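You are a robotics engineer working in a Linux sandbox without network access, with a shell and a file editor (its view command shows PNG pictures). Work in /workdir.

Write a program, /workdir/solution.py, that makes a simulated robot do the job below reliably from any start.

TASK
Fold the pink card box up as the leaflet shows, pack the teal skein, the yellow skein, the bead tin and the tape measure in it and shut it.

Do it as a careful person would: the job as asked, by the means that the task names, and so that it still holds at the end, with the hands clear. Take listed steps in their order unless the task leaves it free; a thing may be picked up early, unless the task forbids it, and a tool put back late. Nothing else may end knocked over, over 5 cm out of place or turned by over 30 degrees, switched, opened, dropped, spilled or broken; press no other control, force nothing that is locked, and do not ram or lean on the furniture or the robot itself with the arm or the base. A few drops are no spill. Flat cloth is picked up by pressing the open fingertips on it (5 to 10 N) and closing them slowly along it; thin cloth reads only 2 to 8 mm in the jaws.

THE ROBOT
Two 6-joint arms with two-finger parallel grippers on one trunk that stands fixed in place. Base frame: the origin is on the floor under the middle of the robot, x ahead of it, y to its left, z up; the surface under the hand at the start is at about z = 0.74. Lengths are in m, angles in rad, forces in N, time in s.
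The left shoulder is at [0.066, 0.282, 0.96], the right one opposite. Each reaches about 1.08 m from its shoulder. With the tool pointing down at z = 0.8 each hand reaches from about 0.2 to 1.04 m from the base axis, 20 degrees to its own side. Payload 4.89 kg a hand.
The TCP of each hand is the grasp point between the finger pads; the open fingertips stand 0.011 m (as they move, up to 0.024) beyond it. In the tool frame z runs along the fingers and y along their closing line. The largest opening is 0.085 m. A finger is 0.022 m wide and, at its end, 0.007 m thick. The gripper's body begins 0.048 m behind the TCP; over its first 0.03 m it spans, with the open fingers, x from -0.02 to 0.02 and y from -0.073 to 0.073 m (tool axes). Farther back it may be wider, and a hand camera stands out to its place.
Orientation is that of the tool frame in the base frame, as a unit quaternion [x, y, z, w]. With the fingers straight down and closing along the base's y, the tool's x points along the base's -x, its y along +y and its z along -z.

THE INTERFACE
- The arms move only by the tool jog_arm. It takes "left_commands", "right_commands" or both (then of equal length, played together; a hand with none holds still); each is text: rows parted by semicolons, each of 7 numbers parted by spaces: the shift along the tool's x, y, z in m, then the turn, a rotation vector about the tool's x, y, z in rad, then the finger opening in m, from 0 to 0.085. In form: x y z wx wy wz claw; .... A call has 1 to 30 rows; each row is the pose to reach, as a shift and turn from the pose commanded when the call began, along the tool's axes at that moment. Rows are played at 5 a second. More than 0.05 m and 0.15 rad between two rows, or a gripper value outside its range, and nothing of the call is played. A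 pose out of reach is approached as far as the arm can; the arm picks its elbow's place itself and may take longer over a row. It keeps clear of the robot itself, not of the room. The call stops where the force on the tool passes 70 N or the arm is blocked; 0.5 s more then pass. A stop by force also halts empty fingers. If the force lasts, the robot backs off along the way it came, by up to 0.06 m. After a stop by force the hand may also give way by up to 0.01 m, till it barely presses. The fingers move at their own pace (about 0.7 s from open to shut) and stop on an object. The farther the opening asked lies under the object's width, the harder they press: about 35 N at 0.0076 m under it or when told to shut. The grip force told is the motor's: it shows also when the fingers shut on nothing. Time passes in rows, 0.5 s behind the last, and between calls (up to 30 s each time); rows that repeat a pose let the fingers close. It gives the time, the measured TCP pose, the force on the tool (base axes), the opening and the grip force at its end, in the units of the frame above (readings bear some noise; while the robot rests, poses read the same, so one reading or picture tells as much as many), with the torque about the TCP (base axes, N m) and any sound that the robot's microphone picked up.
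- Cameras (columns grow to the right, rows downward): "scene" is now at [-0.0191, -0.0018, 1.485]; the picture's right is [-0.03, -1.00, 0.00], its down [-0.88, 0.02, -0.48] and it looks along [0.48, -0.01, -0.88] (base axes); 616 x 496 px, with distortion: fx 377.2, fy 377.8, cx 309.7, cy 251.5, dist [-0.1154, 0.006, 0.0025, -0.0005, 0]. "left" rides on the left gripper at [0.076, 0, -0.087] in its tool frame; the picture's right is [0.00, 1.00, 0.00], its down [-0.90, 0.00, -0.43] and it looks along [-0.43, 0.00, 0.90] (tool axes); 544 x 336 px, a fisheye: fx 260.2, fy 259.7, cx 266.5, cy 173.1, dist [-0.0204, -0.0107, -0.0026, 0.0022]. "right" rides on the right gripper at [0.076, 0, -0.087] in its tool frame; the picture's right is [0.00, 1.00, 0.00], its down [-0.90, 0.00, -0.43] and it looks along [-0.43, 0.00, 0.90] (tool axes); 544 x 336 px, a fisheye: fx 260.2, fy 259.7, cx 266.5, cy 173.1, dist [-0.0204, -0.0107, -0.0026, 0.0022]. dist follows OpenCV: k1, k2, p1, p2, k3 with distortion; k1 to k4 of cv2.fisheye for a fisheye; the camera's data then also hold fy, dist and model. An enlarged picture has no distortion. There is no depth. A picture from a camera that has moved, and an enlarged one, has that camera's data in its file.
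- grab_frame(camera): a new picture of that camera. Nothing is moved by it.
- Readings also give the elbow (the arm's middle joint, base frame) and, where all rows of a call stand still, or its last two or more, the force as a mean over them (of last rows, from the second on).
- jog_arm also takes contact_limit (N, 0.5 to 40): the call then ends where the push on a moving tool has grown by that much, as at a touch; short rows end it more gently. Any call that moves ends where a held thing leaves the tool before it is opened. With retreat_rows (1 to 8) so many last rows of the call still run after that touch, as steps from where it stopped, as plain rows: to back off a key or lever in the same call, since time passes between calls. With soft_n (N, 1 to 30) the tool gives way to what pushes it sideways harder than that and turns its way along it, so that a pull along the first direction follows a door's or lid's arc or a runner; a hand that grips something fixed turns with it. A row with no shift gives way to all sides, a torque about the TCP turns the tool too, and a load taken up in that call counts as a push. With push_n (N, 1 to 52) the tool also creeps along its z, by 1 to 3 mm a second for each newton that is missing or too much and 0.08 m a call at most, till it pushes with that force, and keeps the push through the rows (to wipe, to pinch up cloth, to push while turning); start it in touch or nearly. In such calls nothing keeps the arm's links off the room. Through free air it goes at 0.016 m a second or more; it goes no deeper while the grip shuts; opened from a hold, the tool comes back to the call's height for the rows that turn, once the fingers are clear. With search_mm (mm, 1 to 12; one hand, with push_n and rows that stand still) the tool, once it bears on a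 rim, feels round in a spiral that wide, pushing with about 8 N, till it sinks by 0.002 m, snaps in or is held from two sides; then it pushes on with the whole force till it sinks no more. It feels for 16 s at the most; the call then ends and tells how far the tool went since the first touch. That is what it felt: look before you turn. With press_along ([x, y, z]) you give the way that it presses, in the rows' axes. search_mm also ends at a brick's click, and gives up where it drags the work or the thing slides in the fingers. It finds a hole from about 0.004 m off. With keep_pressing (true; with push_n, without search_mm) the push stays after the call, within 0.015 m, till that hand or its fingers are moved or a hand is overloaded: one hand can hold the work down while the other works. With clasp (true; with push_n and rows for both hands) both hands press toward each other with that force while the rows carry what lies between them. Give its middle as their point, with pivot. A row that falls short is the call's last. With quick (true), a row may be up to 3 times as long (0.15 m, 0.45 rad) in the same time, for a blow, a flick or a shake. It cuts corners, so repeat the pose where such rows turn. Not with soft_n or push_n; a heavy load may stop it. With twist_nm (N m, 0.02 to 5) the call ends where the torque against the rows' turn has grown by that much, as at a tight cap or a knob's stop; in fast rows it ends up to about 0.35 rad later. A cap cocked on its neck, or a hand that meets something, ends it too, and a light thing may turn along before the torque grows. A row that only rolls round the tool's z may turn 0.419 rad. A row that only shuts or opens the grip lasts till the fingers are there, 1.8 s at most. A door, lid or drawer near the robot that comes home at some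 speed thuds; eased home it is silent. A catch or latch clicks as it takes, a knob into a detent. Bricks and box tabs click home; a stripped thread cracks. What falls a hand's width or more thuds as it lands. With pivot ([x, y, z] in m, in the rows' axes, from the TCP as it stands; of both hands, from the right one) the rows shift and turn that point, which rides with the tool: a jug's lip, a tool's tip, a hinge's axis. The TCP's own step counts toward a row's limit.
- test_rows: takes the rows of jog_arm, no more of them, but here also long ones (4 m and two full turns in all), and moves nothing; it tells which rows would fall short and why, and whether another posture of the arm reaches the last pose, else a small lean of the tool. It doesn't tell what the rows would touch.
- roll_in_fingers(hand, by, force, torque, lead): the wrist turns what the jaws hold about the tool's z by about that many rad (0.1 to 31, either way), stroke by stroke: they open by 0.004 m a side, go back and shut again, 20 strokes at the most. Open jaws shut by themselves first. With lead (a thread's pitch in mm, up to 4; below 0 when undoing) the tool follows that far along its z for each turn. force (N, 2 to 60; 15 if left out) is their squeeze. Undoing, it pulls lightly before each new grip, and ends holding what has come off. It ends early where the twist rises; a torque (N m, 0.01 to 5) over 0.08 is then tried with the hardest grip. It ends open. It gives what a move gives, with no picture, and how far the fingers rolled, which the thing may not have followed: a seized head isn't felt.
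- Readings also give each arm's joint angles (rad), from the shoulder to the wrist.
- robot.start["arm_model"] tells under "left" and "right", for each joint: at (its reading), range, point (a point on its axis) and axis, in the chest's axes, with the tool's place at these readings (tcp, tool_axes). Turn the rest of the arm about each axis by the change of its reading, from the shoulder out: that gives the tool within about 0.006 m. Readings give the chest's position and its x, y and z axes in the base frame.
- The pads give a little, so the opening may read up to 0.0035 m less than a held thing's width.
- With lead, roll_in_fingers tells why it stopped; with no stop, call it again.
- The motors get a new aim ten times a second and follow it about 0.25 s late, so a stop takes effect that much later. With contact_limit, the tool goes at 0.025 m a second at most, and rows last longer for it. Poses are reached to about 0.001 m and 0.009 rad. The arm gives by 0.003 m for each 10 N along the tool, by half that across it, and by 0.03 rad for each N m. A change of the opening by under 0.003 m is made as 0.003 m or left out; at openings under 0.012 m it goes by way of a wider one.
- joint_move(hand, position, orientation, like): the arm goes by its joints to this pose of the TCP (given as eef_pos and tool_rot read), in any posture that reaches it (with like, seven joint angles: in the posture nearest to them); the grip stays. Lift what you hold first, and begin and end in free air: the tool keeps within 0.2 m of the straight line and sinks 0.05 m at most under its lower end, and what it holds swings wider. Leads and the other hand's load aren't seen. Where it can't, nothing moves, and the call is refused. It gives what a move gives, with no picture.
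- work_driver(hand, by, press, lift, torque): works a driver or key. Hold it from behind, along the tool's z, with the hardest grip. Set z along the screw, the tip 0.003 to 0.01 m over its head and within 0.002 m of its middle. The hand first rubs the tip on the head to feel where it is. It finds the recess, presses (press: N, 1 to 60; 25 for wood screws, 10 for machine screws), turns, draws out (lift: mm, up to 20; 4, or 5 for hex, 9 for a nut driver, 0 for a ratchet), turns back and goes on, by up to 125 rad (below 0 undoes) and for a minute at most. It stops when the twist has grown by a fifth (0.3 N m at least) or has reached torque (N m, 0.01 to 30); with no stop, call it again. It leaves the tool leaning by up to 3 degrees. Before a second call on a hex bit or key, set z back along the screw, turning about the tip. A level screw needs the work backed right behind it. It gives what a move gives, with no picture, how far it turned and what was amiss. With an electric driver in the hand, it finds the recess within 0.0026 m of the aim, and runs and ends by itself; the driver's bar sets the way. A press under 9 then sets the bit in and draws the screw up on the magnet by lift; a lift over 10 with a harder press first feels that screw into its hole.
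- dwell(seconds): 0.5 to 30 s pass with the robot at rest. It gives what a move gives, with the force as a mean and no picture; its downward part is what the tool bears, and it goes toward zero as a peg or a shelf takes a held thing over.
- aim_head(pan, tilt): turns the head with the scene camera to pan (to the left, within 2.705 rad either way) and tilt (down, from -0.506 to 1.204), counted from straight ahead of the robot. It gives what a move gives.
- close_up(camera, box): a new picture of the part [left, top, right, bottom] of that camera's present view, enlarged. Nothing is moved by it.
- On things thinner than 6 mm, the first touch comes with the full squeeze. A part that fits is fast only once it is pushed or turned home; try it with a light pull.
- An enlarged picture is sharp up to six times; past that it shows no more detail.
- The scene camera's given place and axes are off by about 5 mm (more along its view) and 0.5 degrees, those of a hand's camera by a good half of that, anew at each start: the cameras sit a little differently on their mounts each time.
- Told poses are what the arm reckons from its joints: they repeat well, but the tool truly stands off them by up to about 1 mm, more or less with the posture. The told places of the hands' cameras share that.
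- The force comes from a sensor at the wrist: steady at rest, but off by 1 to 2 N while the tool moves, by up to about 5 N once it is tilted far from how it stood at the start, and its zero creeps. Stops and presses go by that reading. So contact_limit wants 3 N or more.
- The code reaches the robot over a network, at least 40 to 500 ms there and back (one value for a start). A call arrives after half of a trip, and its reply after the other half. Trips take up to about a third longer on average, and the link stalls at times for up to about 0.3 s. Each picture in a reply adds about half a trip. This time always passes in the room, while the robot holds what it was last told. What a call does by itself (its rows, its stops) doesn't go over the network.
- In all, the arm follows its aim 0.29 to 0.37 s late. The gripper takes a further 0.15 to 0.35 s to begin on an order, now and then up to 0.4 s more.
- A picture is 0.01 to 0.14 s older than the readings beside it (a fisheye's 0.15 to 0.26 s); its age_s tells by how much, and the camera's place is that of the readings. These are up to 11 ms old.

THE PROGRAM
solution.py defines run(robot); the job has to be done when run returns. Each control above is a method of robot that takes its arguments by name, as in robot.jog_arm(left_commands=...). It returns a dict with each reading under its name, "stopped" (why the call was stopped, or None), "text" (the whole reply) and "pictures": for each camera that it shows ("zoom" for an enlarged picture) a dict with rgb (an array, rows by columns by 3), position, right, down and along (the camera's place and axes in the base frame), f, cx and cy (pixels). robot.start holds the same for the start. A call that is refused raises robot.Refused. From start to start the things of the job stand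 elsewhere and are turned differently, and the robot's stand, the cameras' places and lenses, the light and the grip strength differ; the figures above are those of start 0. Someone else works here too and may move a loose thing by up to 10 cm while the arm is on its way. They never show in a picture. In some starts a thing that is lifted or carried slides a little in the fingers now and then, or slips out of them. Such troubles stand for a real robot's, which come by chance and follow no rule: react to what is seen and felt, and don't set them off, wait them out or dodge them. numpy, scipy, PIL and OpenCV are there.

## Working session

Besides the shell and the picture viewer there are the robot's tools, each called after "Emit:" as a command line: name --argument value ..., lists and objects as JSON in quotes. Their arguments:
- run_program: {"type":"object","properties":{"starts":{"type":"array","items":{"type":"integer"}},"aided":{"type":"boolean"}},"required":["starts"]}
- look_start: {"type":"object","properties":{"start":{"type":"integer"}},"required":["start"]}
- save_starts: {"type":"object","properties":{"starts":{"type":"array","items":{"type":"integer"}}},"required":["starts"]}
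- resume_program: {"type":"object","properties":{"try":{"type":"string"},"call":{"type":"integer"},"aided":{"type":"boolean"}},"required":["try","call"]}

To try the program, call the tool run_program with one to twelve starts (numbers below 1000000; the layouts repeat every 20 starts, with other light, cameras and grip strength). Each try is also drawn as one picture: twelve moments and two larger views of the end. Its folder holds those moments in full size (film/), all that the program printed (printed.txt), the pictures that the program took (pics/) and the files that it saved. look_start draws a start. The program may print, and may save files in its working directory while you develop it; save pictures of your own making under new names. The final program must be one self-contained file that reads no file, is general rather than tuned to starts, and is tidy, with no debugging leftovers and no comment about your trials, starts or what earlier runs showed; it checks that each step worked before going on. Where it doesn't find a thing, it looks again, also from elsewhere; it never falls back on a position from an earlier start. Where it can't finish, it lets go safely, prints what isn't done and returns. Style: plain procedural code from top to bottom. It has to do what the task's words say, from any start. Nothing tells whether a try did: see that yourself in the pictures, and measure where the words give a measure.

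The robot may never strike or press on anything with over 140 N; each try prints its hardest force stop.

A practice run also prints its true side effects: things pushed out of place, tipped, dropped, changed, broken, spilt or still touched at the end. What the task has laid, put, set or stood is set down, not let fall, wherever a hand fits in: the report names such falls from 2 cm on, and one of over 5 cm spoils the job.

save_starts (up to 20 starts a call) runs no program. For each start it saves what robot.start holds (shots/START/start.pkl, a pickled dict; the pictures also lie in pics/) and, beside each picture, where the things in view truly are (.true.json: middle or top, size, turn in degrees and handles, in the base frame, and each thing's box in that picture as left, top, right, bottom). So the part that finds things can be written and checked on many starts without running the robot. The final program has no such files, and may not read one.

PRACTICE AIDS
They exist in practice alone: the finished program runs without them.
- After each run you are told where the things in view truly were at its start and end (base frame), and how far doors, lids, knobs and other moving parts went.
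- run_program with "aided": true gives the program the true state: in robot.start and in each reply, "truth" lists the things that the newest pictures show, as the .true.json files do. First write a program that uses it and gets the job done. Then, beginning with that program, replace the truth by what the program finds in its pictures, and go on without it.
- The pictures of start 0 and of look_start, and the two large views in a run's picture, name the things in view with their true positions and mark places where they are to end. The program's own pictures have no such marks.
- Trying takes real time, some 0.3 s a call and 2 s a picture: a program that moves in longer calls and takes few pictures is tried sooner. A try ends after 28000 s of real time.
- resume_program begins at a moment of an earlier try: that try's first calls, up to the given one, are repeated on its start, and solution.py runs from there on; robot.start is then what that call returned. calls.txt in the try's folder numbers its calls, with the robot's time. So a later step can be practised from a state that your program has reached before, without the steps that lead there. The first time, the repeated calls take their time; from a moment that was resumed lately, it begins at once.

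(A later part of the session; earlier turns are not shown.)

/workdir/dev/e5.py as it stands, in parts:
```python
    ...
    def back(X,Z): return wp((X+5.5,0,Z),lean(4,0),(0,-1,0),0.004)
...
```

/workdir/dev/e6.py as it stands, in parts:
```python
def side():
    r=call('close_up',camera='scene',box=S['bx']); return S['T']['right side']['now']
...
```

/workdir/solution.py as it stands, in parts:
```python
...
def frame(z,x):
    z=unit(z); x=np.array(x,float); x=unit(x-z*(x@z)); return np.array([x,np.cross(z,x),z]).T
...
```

View /workdir/dev/top.png

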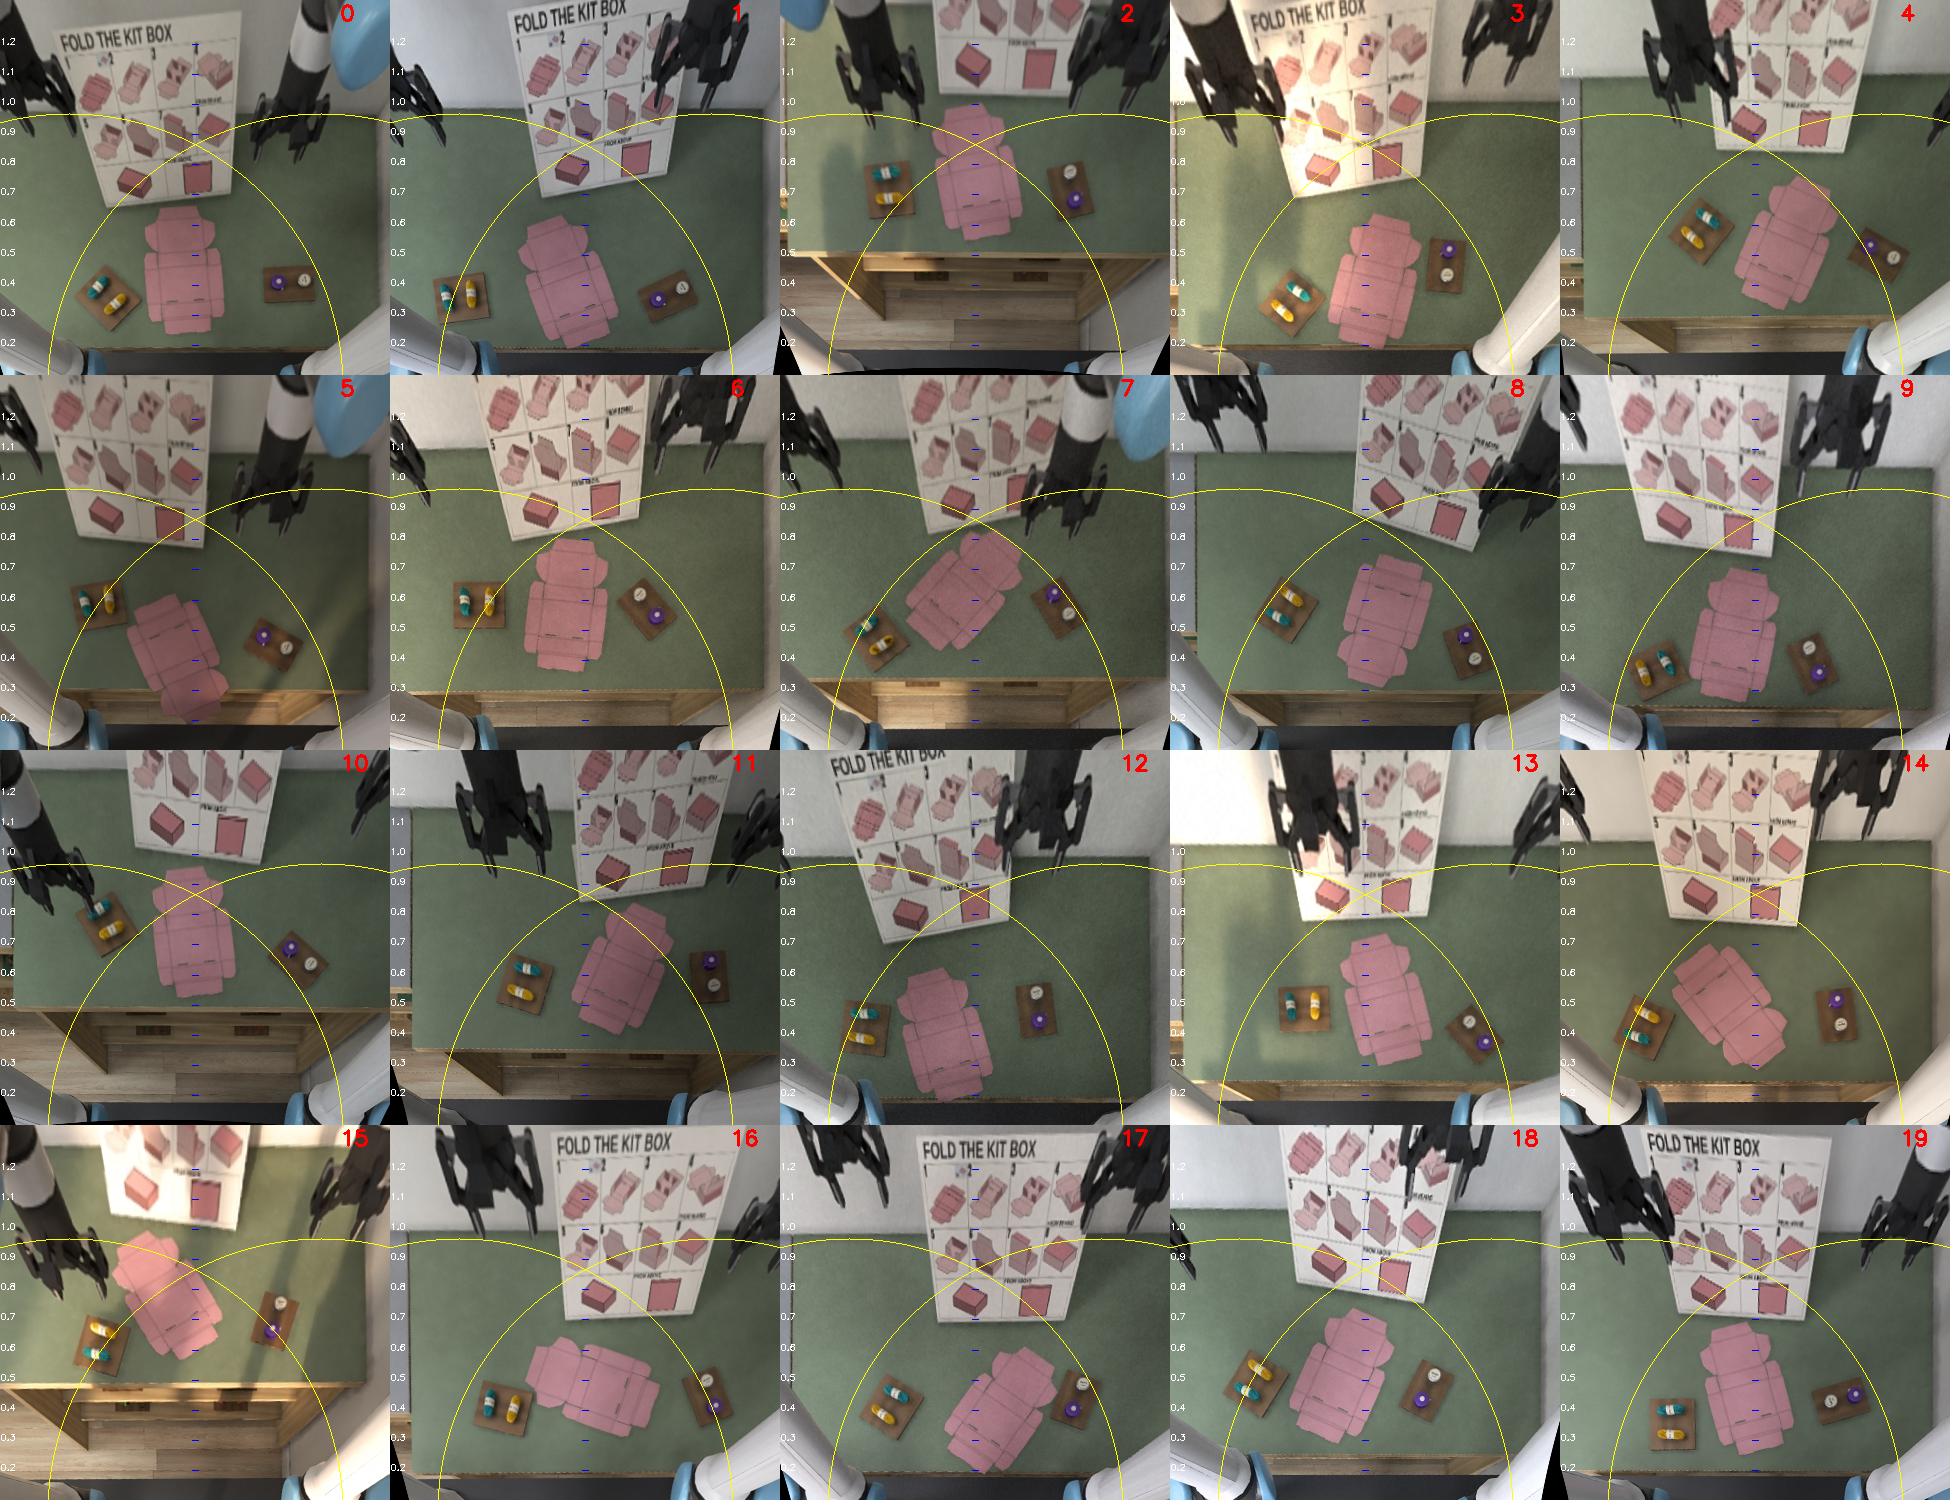

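```bash
cd /workdir; cat > dev/col.py <<'E'
import pickle, numpy as np, json, cv2, sys,glob
sys.path.insert(0,'dev'); from lib0 import project
from PIL import Image
def chroma(rgb):
    L=np.log(cv2.GaussianBlur(rgb.astype('f4'),(0,0),0.8)+4); return (L[...,0]+L[...,2])/2-L[...,1],(L[...,0]-L[...,2])/2
rows=[];hs=[]
for s in range(20):
    d=pickle.load(open(f'shots/{s}/start.pkl','rb')); out=f'{s:2d}'
    T=json.load(open(f'shots/{s}/pics/000_scene.true.json')); T=T if isinstance(T,list) else T.get('things',T)
    b=[t for t in T if t['name']=='pink card box'][0]
    for cam in('scene','left','right'):
        pic=d['pictures'][cam]; m,w=chroma(pic['rgb']); v=pic['rgb'].max(2)
        g=(m<-0.08)&(abs(w)<0.3)&(v>25); p=(m>0.12)&(w>-0.05)&(v>40)
        out+=f" |{cam[0]} g {np.median(m[g]):.2f} {np.median(w[g]):.2f} v{np.median(v[g]):3.0f}"+(f" p {np.median(m[p]):.2f} {np.median(w[p]):.2f} v{np.median(v[p]):3.0f}" if p.sum()>300 else ' '*17)
        if cam=='scene' or s in(0,3,5,13,15):
            H=np.histogram2d(m[v>25],w[v>25],bins=[np.linspace(-.6,.6,121),np.linspace(-.5,.7,121)])[0]
            H=(np.clip(np.log1p(H)/7,0,1)*255).astype('u1')[::-1]; H=cv2.resize(H,None,fx=1.6,fy=1.6); H=cv2.applyColorMap(H,cv2.COLORMAP_INFERNO)[...,::-1].copy()
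            cv2.line(H,(0,96),(192,96),(0,90,0)); cv2.line(H,(80,0),(80,192),(0,90,0)); cv2.putText(H,f'{s}{cam[0]}',(2,14),0,0.5,(255,255,255)); hs.append(H)
    print(out)
Image.fromarray(np.vstack([np.hstack(hs[r*6:r*6+6]) for r in range(5)])).save('dev/m0.png')
E
python3 dev/col.py
```

```text
 0 |s g -0.14 0.06 v 91 p 0.18 0.16 v147 |l g -0.15 0.00 v121 p 0.17 0.10 v149 |r g -0.14 0.05 v 71 p 0.19 0.15 v114
 1 |s g -0.13 0.01 v 87 p 0.20 0.11 v139 |l g -0.13 0.03 v119 p 0.19 0.13 v165 |r g -0.13 0.04 v 88 p 0.19 0.13 v139
 2 |s g -0.12 0.03 v 93 p 0.19 0.12 v148 |l g -0.12 -0.01 v125 p 0.19 0.09 v178 |r g -0.12 0.02 v 98 p 0.19 0.11 v163
 3 |s g -0.14 0.10 v128 p 0.18 0.20 v180 |l g -0.15 0.09 v113 p 0.17 0.18 v159 |r g -0.13 0.05 v 95 p 0.20 0.17 v165
 4 |s g -0.15 0.06 v112 p 0.17 0.15 v158 |l g -0.12 0.06 v105 p 0.19 0.15 v157 |r g -0.13 0.06 v 89 p 0.19 0.15 v168
 5 |s g -0.14 0.08 v 77 p 0.19 0.19 v117 |l g -0.13 0.05 v104 p 0.19 0.16 v140 |r g -0.13 0.05 v 86 p 0.19 0.14 v144
 6 |s g -0.14 0.10 v101 p 0.18 0.19 v169 |l g -0.15 0.06 v114 p 0.17 0.16 v157 |r g -0.15 0.07 v104 p 0.17 0.16 v176
 7 |s g -0.13 0.06 v 91 p 0.18 0.16 v140 |l g -0.13 0.06 v129 p 0.19 0.16 v192 |r g -0.14 0.06 v104 p 0.18 0.16 v170
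 8 |s g -0.14 0.03 v 95 p 0.18 0.14 v145 |l g -0.13 0.06 v101 p 0.19 0.16 v151 |r g -0.13 0.04 v 89 p 0.19 0.14 v155
 9 |s g -0.12 0.04 v 94 p 0.20 0.13 v154 |l g -0.13 0.04 v103 p 0.20 0.13 v155 |r g -0.12 0.02 v103 p 0.20 0.12 v165
10 |s g -0.14 0.03 v 89 p 0.18 0.13 v146 |l g -0.13 0.05 v 83 p 0.20 0.15 v130 |r g -0.13 0.04 v 80 p 0.19 0.14 v143
11 |s g -0.13 0.03 v 88 p 0.19 0.14 v115 |l g -0.15 -0.01 v107 p 0.18 0.10 v131 |r g -0.13 0.06 v 69 p 0.19 0.16 v125
12 |s g -0.14 0.03 v 84 p 0.19 0.13 v135 |l g -0.13 0.06 v102 p 0.19 0.16 v151 |r g -0.14 0.06 v 82 p 0.19 0.15 v139
13 |s g -0.13 0.05 v119 p 0.18 0.13 v181 |l g -0.12 0.08 v116 p 0.19 0.16 v187 |r g -0.13 0.04 v116 p 0.18 0.12 v200
14 |s g -0.14 0.11 v 97 p 0.18 0.20 v172 |l g -0.13 0.09 v113 p 0.19 0.18 v165 |r g -0.14 0.10 v103 p 0.18 0.19 v173
15 |s g -0.13 0.13 v136 p 0.18 0.20 v188 |l g -0.13 0.09 v130 p 0.18 0.17 v173 |r g -0.13 0.13 v132 p 0.18 0.19 v199
16 |s g -0.13 0.04 v111 p 0.18 0.12 v169 |l g -0.13 0.07 v122 p 0.17 0.15 v191 |r g -0.13 0.06 v101 p 0.18 0.14 v190
17 |s g -0.12 0.02 v105 p 0.20 0.12 v159 |l g -0.11 0.04 v117 p 0.20 0.14 v166 |r g -0.11 0.08 v 88 p 0.21 0.17 v161
18 |s g -0.12 0.01 v114 p 0.19 0.10 v180 |l g -0.15 -0.00 v130 p 0.16 0.09 v163 |r g -0.15 0.02 v106 p 0.17 0.11 v168
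19 |s g -0.12 0.02 v110 p 0.20 0.11 v169 |l g -0.10 0.01 v114 p 0.21 0.11 v164 |r g -0.12 0.01 v 85 p 0.19 0.10 v159
```

View /workdir/dev/m0.png

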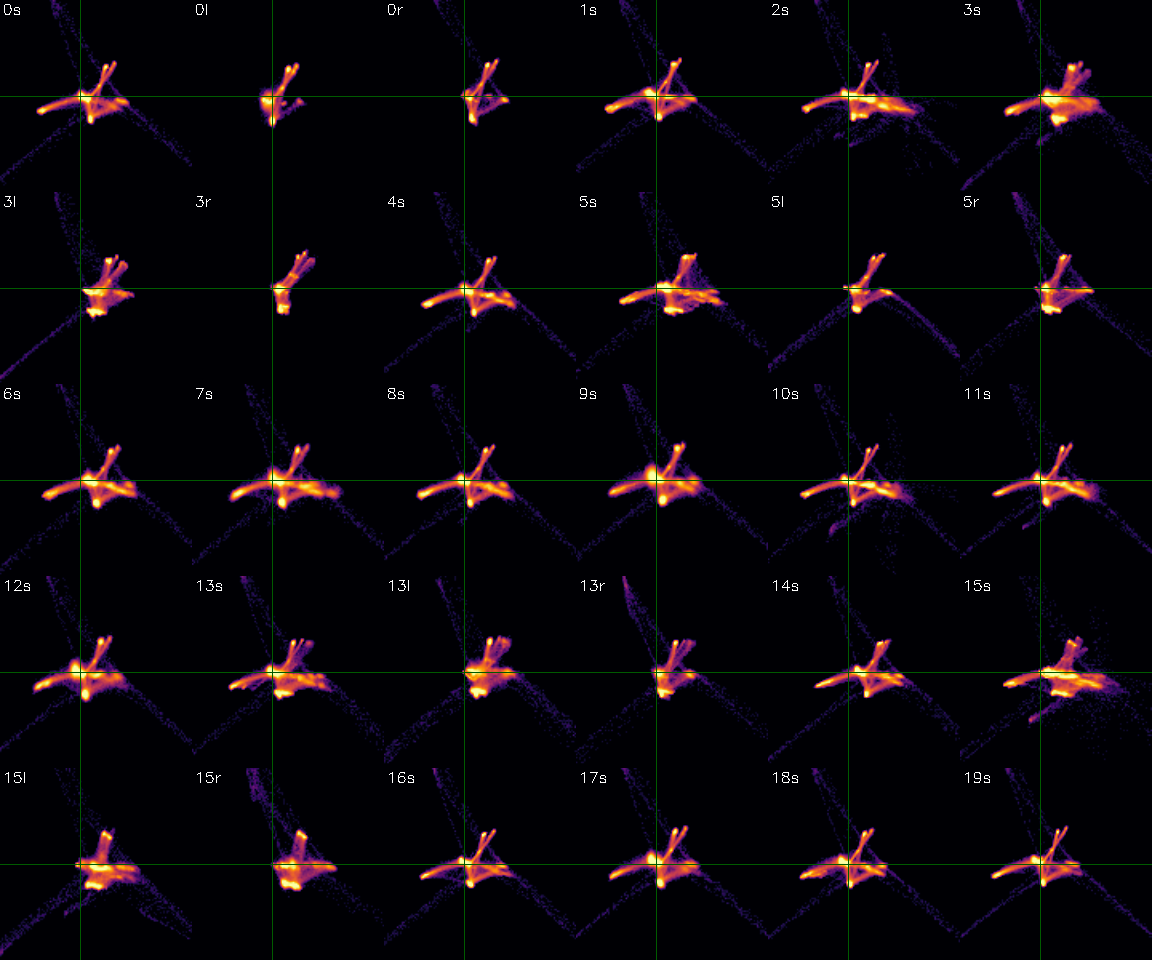

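```bash
cd /workdir; mkdir -p src; cat > src/p1_model.py <<'E'
"""Fold the pink card box as its leaflet shows, pack the kit into it and shut it.

Lengths are in mm, angles in degrees and forces in N. The box frame has its origin on
the table under the middle of the base, Y toward the lid, X to the right as seen from
the front wall and Z up. A panel's angle is 0 when flat and 90 when folded square.
"""
import re

import cv2
import numpy as np
from scipy import ndimage, sparse
from scipy.sparse.csgraph import dijkstra
from scipy.spatial.transform import Rotation

HANDS = ("left", "right")
SIGN = {"left": -1, "right": 1}
UP = np.array([0.0, 0.0, 1.0])

S = {}      # the robot, its last readings, the hands' aims and the map of the table
FIT = {}    # all that is fitted to pictures: the box's pose and angles, the cameras' errors


class Failed(Exception):
    """A step went wrong."""


def unit(vector):
    return np.asarray(vector, float) / np.linalg.norm(vector)


def heading(azimuth):
    return np.array([np.cos(np.radians(azimuth)), np.sin(np.radians(azimuth)), 0.0])


def turned(axis, angle):
    return Rotation.from_rotvec(np.asarray(axis) * np.radians(angle)).as_matrix()


def wrapped(angle):
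    return (angle + 180) % 360 - 180


def rectangle(x0, x1, y0, y1):
    return [(x0, y0), (x1, y0), (x1, y1), (x0, y1)]


# ---------------------------------------------------------------- the box

def panel_table():
    """name: (parent, point on the crease, azimuth away from it, outline on the flat blank).

    The first edge of each outline is the panel's crease.
    """
    panels = {
        "base": (None, (0, 0), 0, rectangle(-81.5, 81.5, -61.5, 61.5)),
        "front": ("base", (0, -61.5), 270, rectangle(-83, 83, -61.5, -109.4)),
        "top": ("front", (0, -109.4), 270, rectangle(-79, 79, -109.4, -116.7)),
        "inner": ("top", (0, -116.7), 270, [(-79, -116.7), (79, -116.7), (76, -162.5), (-76, -162.5)]),
        "back": ("base", (0, 61.5), 90, rectangle(-81.5, 81.5, 61.5, 109.3)),
        "lid": ("back", (0, 109.3), 90, rectangle(-78, 78, 109.3, 222.4)),
        "flap": ("lid", (0, 222.4), 90, [(-72, 222.4), (72, 222.4), (61, 262.5), (-61, 262.5)]),
    }
    for hand, s in SIGN.items():
        half = {
            " side": ("base", (81.5, 0), 90 - 90 * s, [(81.5, -59), (81.5, 59), (130, 59), (130, -59)]),
            " front ear": (hand + " side", (0, -58), 270, rectangle(84, 128.5, -58, -118)),
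            " back ear": (hand + " side", (0, 58), 90,
                          [(84, 58), (128.5, 58), (128.5, 94), (118.5, 114), (84, 114)]),
            " wing": ("lid", (77, 0), 90 - 90 * s,
                      [(77, 116), (77, 215.5), (117.3, 201), (117.3, 160), (110, 141), (97, 127)]),
            " tab": ("inner", (0, -162.5), 270, rectangle(28, 61.5, -162.5, -165.5)),
        }
        for name, (parent, (x, y), azimuth, outline) in half.items():
            panels[hand + name] = (parent, (s * x, y), azimuth, [(s * a, b) for a, b in outline])
    return panels


PANELS = panel_table()
HALF_CARD = 1.5


def box_frame(fit=FIT):
    return np.array([fit["x"], fit["y"], fit["z"]]), turned(UP, fit["yaw"])


def in_world(point):
    origin, axes = box_frame()
    return origin + axes @ point


def panel_frames(fit):
    """Where each panel's middle plane is: name -> (origin, axes) of its flat coordinates."""
    origin, axes = box_frame(fit)
    frames = {None: (origin + UP * HALF_CARD, axes)}
    for name, (parent, crease, azimuth, _) in PANELS.items():
        origin, axes = frames[parent]
        fold = turned(heading(azimuth - 90), fit[name])
        crease = np.array([*crease, 0.0])
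        frames[name] = (origin + axes @ (crease - fold @ crease), axes @ fold)
    return frames


def box_faces(fit):
    """The card's surfaces as (corners, outward normal, is pink); cut edges are not pink."""
    frames, faces = panel_frames(fit), []
    for name, (parent, _, _, outline) in PANELS.items():
        origin, axes = frames[name]
        corners = origin + np.array(outline, float) @ axes[:, :2].T
        for normal, before in ((side * axes[:, 2], side * frames[parent][1][:, 2]) for side in (1, -1)):
            faces.append((corners + HALF_CARD * normal, normal, True))
            if parent:
                crease = np.vstack([corners[:2] + HALF_CARD * normal, corners[1::-1] + HALF_CARD * before])
                faces.append((crease, normal + before, True))
        if name.endswith((" ear", " side", " wing")):
            edge = corners[1:3] if name.endswith(" ear") else corners[2:4]
            lift = HALF_CARD * axes[:, 2]
            faces.append((np.vstack([edge + lift, edge[::-1] - lift]), edge.mean(0) - corners.mean(0), False))
    return faces

E
cat > src/p2_motion.py <<'E'

# ---------------------------------------------------------------- moving the hands
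# A pose is (TCP position, tool axes as columns, finger opening) in the robot's frame.

STIFFNESS = 2.6     # N per mm that a fingertip gives
WRIST_RANGE = 168   # how far the last joint may turn either way


def call(name, **arguments):
    reply = getattr(S["robot"], name)(**arguments)
    if "left_eef_pos" in reply:
        S["reading"] = reply
    S["clicks"] += sum(line.count("click") for line in reply["text"].splitlines() if "heard" in line)
    return reply


def measured(hand):
    reading = S["reading"]
    return (1000 * np.array(reading[hand + "_eef_pos"]),
            Rotation.from_quat(reading[hand + "_tool_rot"]).as_matrix(),
            float(np.clip(1000 * reading[hand + "_width"], 0, 85)))


def force(hand):
    """The force on the hand, in the box frame."""
    return box_frame()[1].T @ S["reading"][hand + "_ft_force"]


def tip_depth(opening):
    """How far the fingertips stand beyond the TCP."""
    return np.sqrt(57.5 ** 2 - (opening / 2 - 5.7) ** 2) - 33


def tip_of(pose):
    return pose[0] + pose[1][:, 2] * tip_depth(pose[2])


def tool_axes(fingers, camera):
    z = unit(fingers)
    x = unit(camera - z * np.dot(camera, z))
    return np.column_stack([x, np.cross(z, x), z])


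def leaning(angle, azimuth):
    """Where the fingers point when the hand leans from the vertical toward the azimuth."""
    return -heading(azimuth) * np.sin(np.radians(angle)) - UP * np.cos(np.radians(angle))


def world_pose(tip, fingers, camera, opening=0.0):
    """The pose with the fingertips' middle at tip and the camera on the given side."""
    axes = tool_axes(fingers, camera)
    return tip - axes[:, 2] * tip_depth(opening), axes, opening


def box_pose(tip, fingers, camera, opening=0.0):
    """The same, given in the box frame."""
    axes = box_frame()[1]
    return world_pose(in_world(tip), axes @ fingers, axes @ camera, opening)


def shifted(pose, offset):
    """The pose moved by an offset in the box frame."""
    return pose[0] + box_frame()[1] @ offset, pose[1], pose[2]


def opened(pose, opening):
    return pose[0], pose[1], opening


def raised(pose, height):
    """The pose with its fingertips at least so high over the table."""
    return shifted(pose, UP * max(0, FIT["z"] + height - tip_of(pose)[2]))


def arm_foot(hand):
    return np.array([60.0, -420.0 * SIGN[hand]])


def wrist_middle(hand, position, fingers):
    """The tool's axes when the last joint is in the middle of its range."""
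    x, y = (position - 242 * fingers)[:2] - arm_foot(hand)
    azimuth = np.degrees(np.arctan2(y, x) - SIGN[hand] * np.arcsin(min(1, 134 / np.hypot(x, y))))
    return tool_axes(fingers, np.cross(heading(azimuth + 90), fingers))


def wrist_angle(hand, pose):
    x = wrist_middle(hand, pose[0], pose[1][:, 2]).T @ pose[1][:, 0]
    return np.degrees(np.arctan2(x[1], x[0]))


def route(hand, goal):
    """Poses from the hand's aim to the goal that keep the last joint off its stops."""
    start, poses = S["aim"][hand], []
    first, last = wrist_angle(hand, start), wrist_angle(hand, goal)
    for share in np.linspace(0, 1, 7)[1:]:
        position = start[0] + share * (goal[0] - start[0])
        fingers = unit(start[1][:, 2] + share * (goal[1][:, 2] - start[1][:, 2]))
        axes = wrist_middle(hand, position, fingers) @ turned(UP, first + share * (last - first))
        poses.append((position, axes, start[2] + min(1, 2 * share) * (goal[2] - start[2])))
    return poses


def in_steps(paths, step, turn):
    """Equally long lists of poses for the hands, no more than step and turn apart."""
    rows, last = {hand: [] for hand in paths}, {hand: S["aim"][hand] for hand in paths}
    for i in range(max(map(len, paths.values()))):
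        goals = {hand: path[min(i, len(path) - 1)] for hand, path in paths.items()}
        turns = {hand: Rotation.from_matrix(last[hand][1].T @ goals[hand][1]).as_rotvec(degrees=True)
                 for hand in paths}
        count = max(max(np.linalg.norm(goals[hand][0] - last[hand][0]) / step,
                        np.linalg.norm(turns[hand]) / turn, 1) for hand in paths)
        for share in np.linspace(0, 1, int(np.ceil(count)) + 1)[1:]:
            for hand in paths:
                (position, axes, opening), goal = last[hand], goals[hand]
                rows[hand].append((position + share * (goal[0] - position), axes @ turned(turns[hand], share),
                                   opening + share * (goal[2] - opening)))
        last = goals
    return rows


def row_text(hand, poses):
    origin, axes, _ = S["aim"][hand]
    rows = [(*axes.T @ (position - origin) / 1000, *Rotation.from_matrix(axes.T @ turn).as_rotvec(),
             np.clip(opening, 0, 85) / 1000) for position, turn, opening in poses]
    return "; ".join(" ".join(f"{value:.5f}" for value in row) for row in rows)


def take_stock(hands):
    """Count further moves from where these hands really are."""
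    for hand in hands:
        S["aim"][hand] = opened(measured(hand), S["aim"][hand][2])


def move(paths, step=30, turn=7.5, carrying=False, **options):
    """Lead the hands together through their lists of poses; True if a touch ended it early."""
    while paths:
        rows, aims = in_steps(paths, step, turn), dict(S["aim"])
        stopped = call("jog_arm", **{hand + "_commands": row_text(hand, poses[:30]) for hand, poses in rows.items()},
                       **options)["stopped"]
        if not stopped:
            S["aim"].update({hand: poses[:30][-1] for hand, poses in rows.items()})
            paths = {hand: poses[30:] for hand, poses in rows.items() if poses[30:]}
            continue
        take_stock(HANDS)
        if "left the tool" not in stopped and "contact_limit" in options:
            return True
        if "left the tool" not in stopped or carrying:
            raise Failed(stopped)
        # The fingertips merely came off the card. Go on, and give the other hand its aim back.
        done = int(re.search(r"\d+", stopped).group())
        paths = {hand: rows[hand][done:] or rows[hand][-1:] if hand in rows else [aims[hand]] for hand in HANDS}
        if max(map(len, paths.values())) == 1:
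            options, carrying = dict(options), S.get("twice", False)
    return False


def travel(goals, height=80, carrying=False):
    """Take the hands up to the height, across and down to their goals."""
    lifts = {hand: [raised(S["aim"][hand], height)] for hand in goals}
    if any(lift[0][0][2] > S["aim"][hand][0][2] + 2 for hand, lift in lifts.items()):
        move(lifts, carrying=carrying)
    routes = {hand: route(hand, raised(goal, height)) + [goal] * 3 for hand, goal in goals.items()}
    if any(abs(wrist_angle(hand, goal) - wrist_angle(hand, S["aim"][hand])) > 140 for hand, goal in goals.items()):
        move({hand: poses[:3] for hand, poses in routes.items()}, step=40, carrying=carrying)
        routes = {hand: poses[3:] for hand, poses in routes.items()}
    move(routes, step=40, carrying=carrying)
    take_stock(goals)
    for hand, goal in goals.items():
        if np.linalg.norm(S["aim"][hand][0] - goal[0]) > 8:
            raise Failed(f"the {hand} hand did not reach its place")


def rest_pose(hand):
    """High up at the hand's own side, out of the head camera's view of the work."""
    return world_pose(np.array([480, -520 * SIGN[hand], FIT["z"] + 230]), -UP, heading(180), 85)


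def begin(robot):
    S.update(robot=robot, reading=robot.start, clicks=0)
    S["aim"] = {hand: measured(hand) for hand in HANDS}
    FIT.update(dict.fromkeys(PANELS, 0.0), x=0.0, y=0.0, z=740.0, yaw=0.0)
    FIT.update({(camera, i): 0.0 for camera in ("scene", *HANDS) for i in range(6)})

E
cat > dev/t1.py <<'E'
import pickle
def run(robot):
    begin(robot)
    b=[t for t in robot.start['truth'] if t['name']=='pink card box'][0]
    FIT.update(x=b['centre'][0]*1000,y=b['centre'][1]*1000,yaw=b['yaw']); out=[]
    def pic(cam,box):
        r=call('close_up',camera=cam,box=box); p=r['pictures']['zoom']
        out.append(dict(cam=cam,pic=p,tool=measured(cam) if cam!='scene' else None,truth=r['truth']))
        print(cam,box,p['rgb'].shape,p['f'],p['cx'],p['cy'],p.get('dist'))
    travel({h:rest_pose(h) for h in HANDS},height=200)
    pic('scene',[0,0,616,496])
    c=in_world(np.array([0,48,0.])); sc=robot.start['pictures']['scene']; d=c/1000-sc['position']
    u,v=sc['cx']+sc['f']*(d@sc['right'])/(d@sc['along']),sc['cy']+sc['f']*(d@sc['down'])/(d@sc['along']); k=sc['f']*0.25/(d@sc['along'])
    pic('scene',[int(u-k*1.1),int(v-k*.9),int(u+k*1.1),int(v+k*.9)])
    for h in HANDS:
        for a,z in ((90,200),(180,120),(270,170)):
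            p=c+[0,-40*SIGN[h],z]; p[0]=min(p[0],680)
            travel({h:world_pose(p,-UP,heading(a),85)},height=120); pic(h,[66,0,466,336])
        travel({h:rest_pose(h)},height=150)
    pickle.dump(out,open('data.pkl','wb'))
E
cat > dev/mk <<'E'
#!/bin/bash
cd /workdir; cat src/p*.py > solution.py; for n in "$@"; do cat dev/$n.py >> solution.py; done; python3 -m py_compile solution.py
E
dev/mk t1
```

```text
(no output)
```

Emit:
run_program --starts '[5,15]' --aided true

```text
start 5: the program crashed; ended at 3 s after 1 calls; force stops 0; side effects: none; picture: runs/036_start5/film.png
truly, at the start (base frame, m): pink card box middle [0.438, 0.074, 0.741], turned 114.0 degrees; skein middle [0.569, 0.364, 0.757], turned -165.0 degrees; pink card box inside top [0.437, 0.073, 0.743], turned 114.0 degrees; skein middle [0.584, 0.285, 0.757], turned -174.0 degrees; bead tin middle [0.425, -0.298, 0.756], turned 159.0 degrees; tape measure middle [0.463, -0.225, 0.754], turned -179.0 degrees; skein board middle [0.576, 0.324, 0.743], turned -170.0 degrees; pink card box left side middle [0.481, -0.023, 0.741], turned to -0.0 degrees (shut 90.0, open 0.0); notions board middle [0.446, -0.262, 0.743], turned 151.0 degrees; pink card box left front ear middle [0.561, 0.013, 0.741], turned to -0.0 degrees (shut 90.0, open 0.0); pink card box left back ear middle [0.403, -0.057, 0.741], turned to 0.0 degrees (shut 90.0, open 0.0); box leaflet middle [0.885, 0.176, 0.873], turned -95.0 degrees; pink card box left lid wing middle [0.322, -0.081, 0.741], turned to 0.0 degrees (shut 90.0, open 0.0); pink card box front wall middle [0.517, 0.108, 0.741], turned to -0.0 degrees (shut 90.0, open 0.0); pink card box back wall middle [0.36, 0.039, 0.741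], turned to 0.0 degrees (shut 90.0, open 0.0); pink card box wall top middle [0.542, 0.12, 0.741], turned to 0.0 degrees (shut 90.0, open 0.0)
truly, at the end (base frame, m): pink card box middle [0.438, 0.074, 0.741], turned 114.0 degrees; skein middle [0.569, 0.364, 0.757], turned -165.0 degrees; pink card box inside top [0.437, 0.073, 0.743], turned 114.0 degrees; skein middle [0.584, 0.285, 0.757], turned -174.0 degrees; bead tin middle [0.425, -0.298, 0.756], turned 159.0 degrees; tape measure middle [0.463, -0.225, 0.754], turned -179.0 degrees; skein board middle [0.576, 0.324, 0.743], turned -170.0 degrees; notions board middle [0.446, -0.262, 0.743], turned 151.0 degrees; pink card box right front ear middle [0.475, 0.206, 0.741], turned to -0.0 degrees (shut 90.0, open 0.0); pink card box right side middle [0.395, 0.17, 0.741], turned to 0.0 degrees (shut 90.0, open 0.0); pink card box inner wall middle [0.566, 0.131, 0.741], turned to 0.0 degrees (shut 90.0, open 0.0)
truly, parts that move: pink card box left side turns from 90 (shut) to 0 (open) degrees: -0 at the start, -0 to -0 on the way, -0 at the end; pink card box left front ear turns from 90 (shut) to 0 (open) degrees: -0 at the start, -0 to -0 on the way, -0 at the end; pink card box left back ear turns from 90 (shut) to 0 (open) degrees: 0 at the start, 0 to 0 on the way, 0 at the end; pink card box left lid wing turns from 90 (shut) to 0 (open) degrees: 0 at the start, 0 to 0 on the way, 0 at the end; pink card box front wall turns from 90 (shut) to 0 (open) degrees: -0 at the start, -0 to -0 on the way, -0 at the end; pink card box back wall turns from 90 (shut) to 0 (open) degrees: 0 at the start, 0 to 0 on the way, 0 at the end; pink card box wall top turns from 90 (shut) to 0 (open) degrees: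 0 at the start, 0 to 0 on the way, 0 at the end; pink card box right front ear turns from 90 (shut) to 0 (open) degrees: -0 at the start, -0 to -0 on the way, -0 at the end
Traceback (most recent call last):
  File "solution.py", line 312, in run
    travel({h:rest_pose(h) for h in HANDS},height=200)
    ~~~~~~^^^^^^^^^^^^^^^^^^^^^^^^^^^^^^^^^^^^^^^^^^^^
  File "solution.py", line 285, in travel
    move(routes, step=40, carrying=carrying)
    ~~~~^^^^^^^^^^^^^^^^^^^^^^^^^^^^^^^^^^^^
  File "solution.py", line 267, in move
    raise Failed(stopped)
<run_path>.Failed: stopped in row 12 (right hand): the arm was blocked (forearm on something outside); the commanded pose is now the measured one

start 15: the program crashed; ended at 3 s after 1 calls; force stops 0; side effects: none; picture: runs/036_start15/film.png
truly, at the start (base frame, m): pink card box middle [0.748, 0.062, 0.741], turned -59.0 degrees; skein middle [0.58, 0.311, 0.757], turned -102.0 degrees; pink card box inside top [0.749, 0.063, 0.743], turned -59.0 degrees; skein middle [0.656, 0.288, 0.757], turned -111.0 degrees; bead tin middle [0.738, -0.287, 0.756], turned -100.0 degrees; tape measure middle [0.659, -0.264, 0.754], turned -78.0 degrees; notions board middle [0.698, -0.274, 0.743], turned -108.0 degrees; skein board middle [0.618, 0.3, 0.743], turned -107.0 degrees; pink card box left front ear middle [0.618, 0.107, 0.741], turned to -0.0 degrees (shut 90.0, open 0.0); pink card box left side middle [0.693, 0.152, 0.741], turned to -0.0 degrees (shut 90.0, open 0.0); pink card box right front ear middle [0.728, -0.074, 0.741], turned to -0.0 degrees (shut 90.0, open 0.0); pink card box left back ear middle [0.766, 0.196, 0.741], turned to 0.0 degrees (shut 90.0, open 0.0); pink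 card box wall top middle [0.651, 0.003, 0.741], turned to -0.0 degrees (shut 90.0, open 0.0); pink card box inner wall middle [0.628, -0.011, 0.741], turned to 0.0 degrees (shut 90.0, open 0.0); pink card box front wall middle [0.674, 0.017, 0.741], turned to -0.0 degrees (shut 90.0, open 0.0); pink card box right side middle [0.802, -0.029, 0.741], turned to -0.0 degrees (shut 90.0, open 0.0)
truly, at the end (base frame, m): pink card box middle [0.748, 0.062, 0.741], turned -59.0 degrees; skein middle [0.58, 0.311, 0.757], turned -102.0 degrees; pink card box inside top [0.749, 0.063, 0.743], turned -59.0 degrees; skein middle [0.656, 0.288, 0.757], turned -111.0 degrees; bead tin middle [0.738, -0.287, 0.756], turned -100.0 degrees; tape measure middle [0.659, -0.264, 0.754], turned -78.0 degrees; skein board middle [0.618, 0.3, 0.743], turned -107.0 degrees; notions board middle [0.698, -0.274, 0.743], turned -108.0 degrees; pink card box left side middle [0.693, 0.152, 0.741], turned to -0.0 degrees (shut 90.0, open 0.0); pink card box left front ear middle [0.618, 0.107, 0.741], turned to -0.0 degrees (shut 90.0, open 0.0); pink card box left back ear middle [0.766, 0.196, 0.741], turned to 0.0 degrees (shut 90.0, open 0.0)
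truly, parts that move: pink card box left front ear turns from 90 (shut) to 0 (open) degrees: -0 at the start, -0 to -0 on the way, -0 at the end; pink card box left side turns from 90 (shut) to 0 (open) degrees: -0 at the start, -0 to -0 on the way, -0 at the end; pink card box right front ear turns from 90 (shut) to 0 (open) degrees: -0 at the start, -0 to -0 on the way, -0 at the end; pink card box left back ear turns from 90 (shut) to 0 (open) degrees: 0 at the start, 0 to 0 on the way, 0 at the end; pink card box wall top turns from 90 (shut) to 0 (open) degrees: -0 at the start, -0 to -0 on the way, -0 at the end; pink card box inner wall turns from 90 (shut) to 0 (open) degrees: 0 at the start, 0 to 0 on the way, 0 at the end; pink card box front wall turns from 90 (shut) to 0 (open) degrees: -0 at the start, -0 to -0 on the way, -0 at the end; pink card box right side turns from 90 (shut) to 0 (open) degrees: -0 at the start, -0 to -0 on the way, -0 at the end
Traceback (most recent call last):
  File "solution.py", line 312, in run
    travel({h:rest_pose(h) for h in HANDS},height=200)
    ~~~~~~^^^^^^^^^^^^^^^^^^^^^^^^^^^^^^^^^^^^^^^^^^^^
  File "solution.py", line 285, in travel
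    move(routes, step=40, carrying=carrying)
    ~~~~^^^^^^^^^^^^^^^^^^^^^^^^^^^^^^^^^^^^
  File "solution.py", line 267, in move
    raise Failed(stopped)
<run_path>.Failed: stopped in row 10 (right hand): the arm was blocked; the commanded pose is now the measured one
```

```bash
cd /workdir; python3 - <<'E'
from PIL import Image
a=Image.open('runs/036_start5/film.png'); print(a.size); w,h=a.size
a.crop((0,int(h*0.55),w,h)).resize((1400,int(1400*(h*0.45)/w))).save('dev/m0.png')
import pickle,numpy as np
for s in range(20):
    d=pickle.load(open(f'shots/{s}/start.pkl','rb')); print(s,d['left_eef_pos'],d['left_elbow'],d['right_eef_pos'],d['right_elbow'])
print(d['arm_model']['right'])
E
```

```text
(1280, 1000)
0 [0.6002, 0.308, 1.0064] [0.1259, 0.4158, 1.38] [0.5711, -0.1984, 0.9803] [0.139, -0.4001, 1.377]
1 [0.5658, 0.3642, 1.0071] [0.0841, 0.4172, 1.3839] [0.6087, -0.185, 1.0324] [0.1589, -0.3951, 1.3731]
2 [0.5945, 0.1719, 1.0089] [0.1579, 0.393, 1.373] [0.5492, -0.2255, 1.0748] [0.082, -0.41, 1.384]
3 [0.5191, 0.2113, 1.0369] [0.0678, 0.4122, 1.3852] [0.7141, -0.2754, 0.9856] [0.2422, -0.41, 1.3439]
4 [0.5538, 0.0894, 1.0523] [0.1461, 0.38, 1.374] [0.5743, -0.4466, 0.9912] [0.096, -0.4238, 1.3839]
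5 [0.6791, 0.3971, 1.0025] [0.1909, 0.4371, 1.3641] [0.5415, -0.1438, 1.0048] [0.1249, -0.394, 1.379]
6 [0.5613, 0.3668, 1.0393] [0.069, 0.4139, 1.385] [0.5938, -0.1841, 1.0579] [0.141, -0.3979, 1.377]
7 [0.6445, 0.3457, 1.0022] [0.1631, 0.4239, 1.3721] [0.5369, -0.1596, 1.0063] [0.1141, -0.399, 1.3809]
8 [0.7015, 0.2617, 1.021] [0.225, 0.407, 1.3511] [0.551, -0.3038, 1.0049] [0.0792, -0.4142, 1.385]
9 [0.6087, 0.3668, 1.0785] [0.1079, 0.4201, 1.3821] [0.5457, -0.1273, 1.0633] [0.1209, -0.393, 1.3801]
10 [0.5632, 0.2911, 0.9822] [0.1041, 0.413, 1.3829] [0.6807, -0.3762, 1.0274] [0.1871, -0.432, 1.366]
11 [0.5471, 0.1218, 1.0568] [0.126, 0.3909, 1.3789] [0.504, -0.3306, 1.0823] [0.006, -0.4068, 1.3811]
12 [0.595, 0.4415, 1.0131] [0.1081, 0.427, 1.3818] [0.5504, -0.1055, 1.0531] [0.1361, -0.3861, 1.377]
13 [0.5546, 0.0782, 1.0578] [0.1511, 0.3758, 1.3731] [0.5228, -0.3302, 1.0803] [0.0261, -0.4101, 1.3841]
14 [0.6669, 0.4046, 1.0169] [0.175, 0.4361, 1.3692] [0.6378, -0.1703, 1.0418] [0.188, -0.388, 1.364]
15 [0.508, 0.2373, 1.0184] [0.0529, 0.4142, 1.3849] [0.6663, -0.3185, 0.9946] [0.19, -0.42, 1.3651]
16 [0.5456, 0.1304, 1.0787] [0.1169, 0.3949, 1.3799] [0.5969, -0.3912, 0.9792] [0.1231, -0.4249, 1.38]
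17 [0.6983, 0.2382, 1.0129] [0.229, 0.3999, 1.35] [0.5925, -0.2628, 1.0479] [0.1172, -0.4101, 1.381]
18 [0.5641, 0.4326, 0.9814] [0.0889, 0.422, 1.384] [0.6356, -0.1278, 1.0554] [0.198, -0.3759, 1.3602]
19 [0.517, 0.2161, 1.0671] [0.0561, 0.4132, 1.385] [0.6044, -0.2908, 0.982] [0.142, -0.4142, 1.3769]
{'at': [-0.00942, 0.1946, 0.0, 1.77675, 1.971, 1.57097, -0.0103], 'range': [[-2.96706, 2.96706], [-1.65806, 1.95477], [0.0, 0.0], [0.03491, 2.86234], [-1.15192, 4.76475], [-2.96706, 2.96706], [-3.05433, 3.05433]], 'point': [[0.06, -0.42, 0.0], [0.0613, -0.282, 0.0], [0.0613, -0.282, 0.0], [0.1423, -0.4138, 0.417], [0.5032, -0.4172, 0.2641], [0.5044, -0.2902, 0.2641], [0.6043, -0.2911, 0.1641]], 'axis': [[0.0, 0.0, 1.0], [0.0094, 1.0, 0.0], [0.0, 0.0, 0.0], [0.0094, 1.0, 0.0], [-0.0094, -1.0, 0.0], [-1.0, 0.0094, 0.0004], [-0.0004, -0.0002, -1.0]], 'slides': [False, False, False, False, False, False, False], 'tcp': [0.6043, -0.2912, 0.022], 'tool_axes': [[-1.0, -0.001, 0.0004], [-0.001, 1.0, -0.0002], [-0.0004, -0.0002, -1.0]]}
```

View /workdir/dev/m0.png

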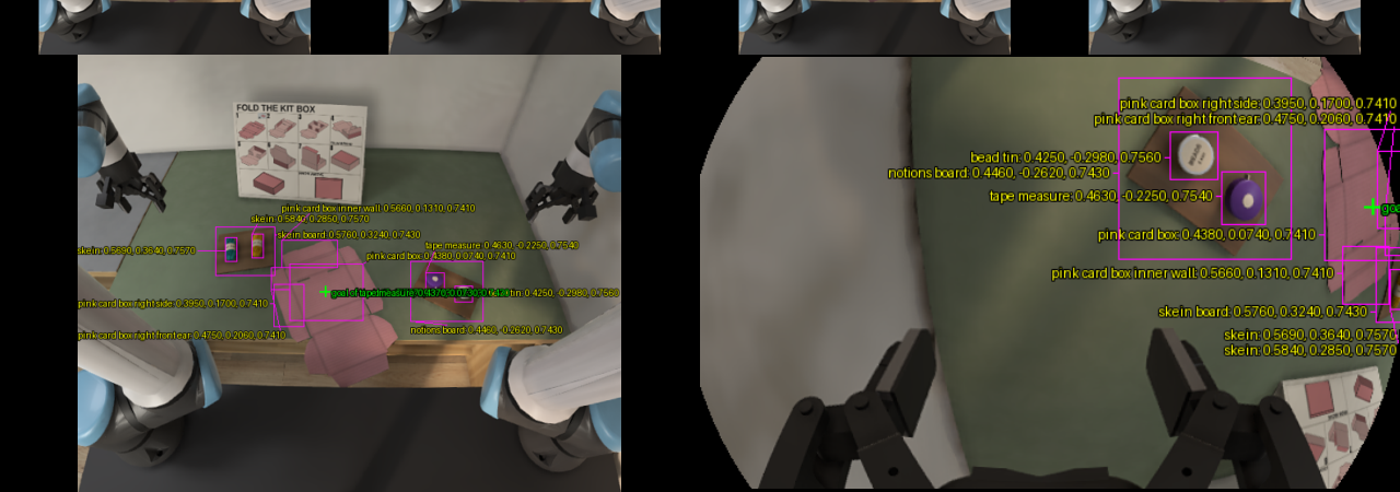

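```bash
cd /workdir
sed -i 's/np.array(\[480, -520 \* SIGN\[hand\], FIT\["z"\] + 230\]), -UP, heading(180), 85)/np.array([470, -290 * SIGN[hand], FIT["z"] + 320]), -UP, heading(180))/' src/p2_motion.py
cat > dev/t2.py <<'E'
def edge(P,a,ln,w=0,cam=1):
    n=heading(a); t=np.radians(ln); return box_pose(np.array(P,float)+11*(n*np.cos(t)-UP*np.sin(t)),leaning(ln,a),cam*n,w)
def hold(P,a,ln): return box_pose(np.array(P,float),leaning(ln,a),heading(a))
_run=run
def run(robot):
    _run(robot)
    L,R=HANDS
    def test(name,h,g):
        t=call('test_rows',**{h+'_commands':row_text(h,route(h,raised(g,80))+[g])})['text']
        ok='short' not in t or 'no row' in t.lower() or 'all ' in t.lower()[:40]
        if S.get('shown',0)<1 : print('   TEXT',t[:200]); S['shown']=1
        return name+f'[{wrist_angle(h,g):.0f}]'+('' if t.startswith(S.setdefault('oktext',t[:25])) and 'fall' not in t[25:] else ' !!'+t[:150])
    for x,y in ((390,60),(390,-60),(720,60),(720,-60)):
        FIT.update(x=x,y=y,yaw=-90)
        print('P1',x,y,*[test(*a) for a in (('side',R,edge((140,0,0),0,5)),('earb',R,box_pose(np.array([90,100,15.]),leaning(12,90),heading(0))),
         ('in',R,edge((0,-172,0),270,10)),('hb',L,hold((0,33,0),110,28)),('roll',R,box_pose(np.array([0,-85,55.]),leaning(45,270),heading(0),85)),('clk',L,hold((-58,-57,46),180,35)))])
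    for x,y in ((300,60),(300,-60),(540,60),(540,-60)):
        FIT.update(x=x,y=y,yaw=-90)
        print('P2',x,y,*[test(*a) for a in (('flap',R,edge((0,285,0),90,10,cam=-1)),('w0',R,box_pose(np.array([77,181,20.]),leaning(25,90),heading(270))),('w86',R,box_pose(np.array([77,50,122.]),leaning(61,270),-UP)),
          ('top',L,hold((-35,-50,58),250,45)),('corner',L,hold((-80,-58,58),200,40)),('B',L,edge((-12,-50,57),270,25)))])
    for x,y in ((590,60),(590,-60)):
        FIT.update(x=x,y=y,yaw=-90); print('P3',x,y,test('A',R,edge((8,205,90),90,20)))
E
dev/mk t1 t2
```

```text
(no output)
```

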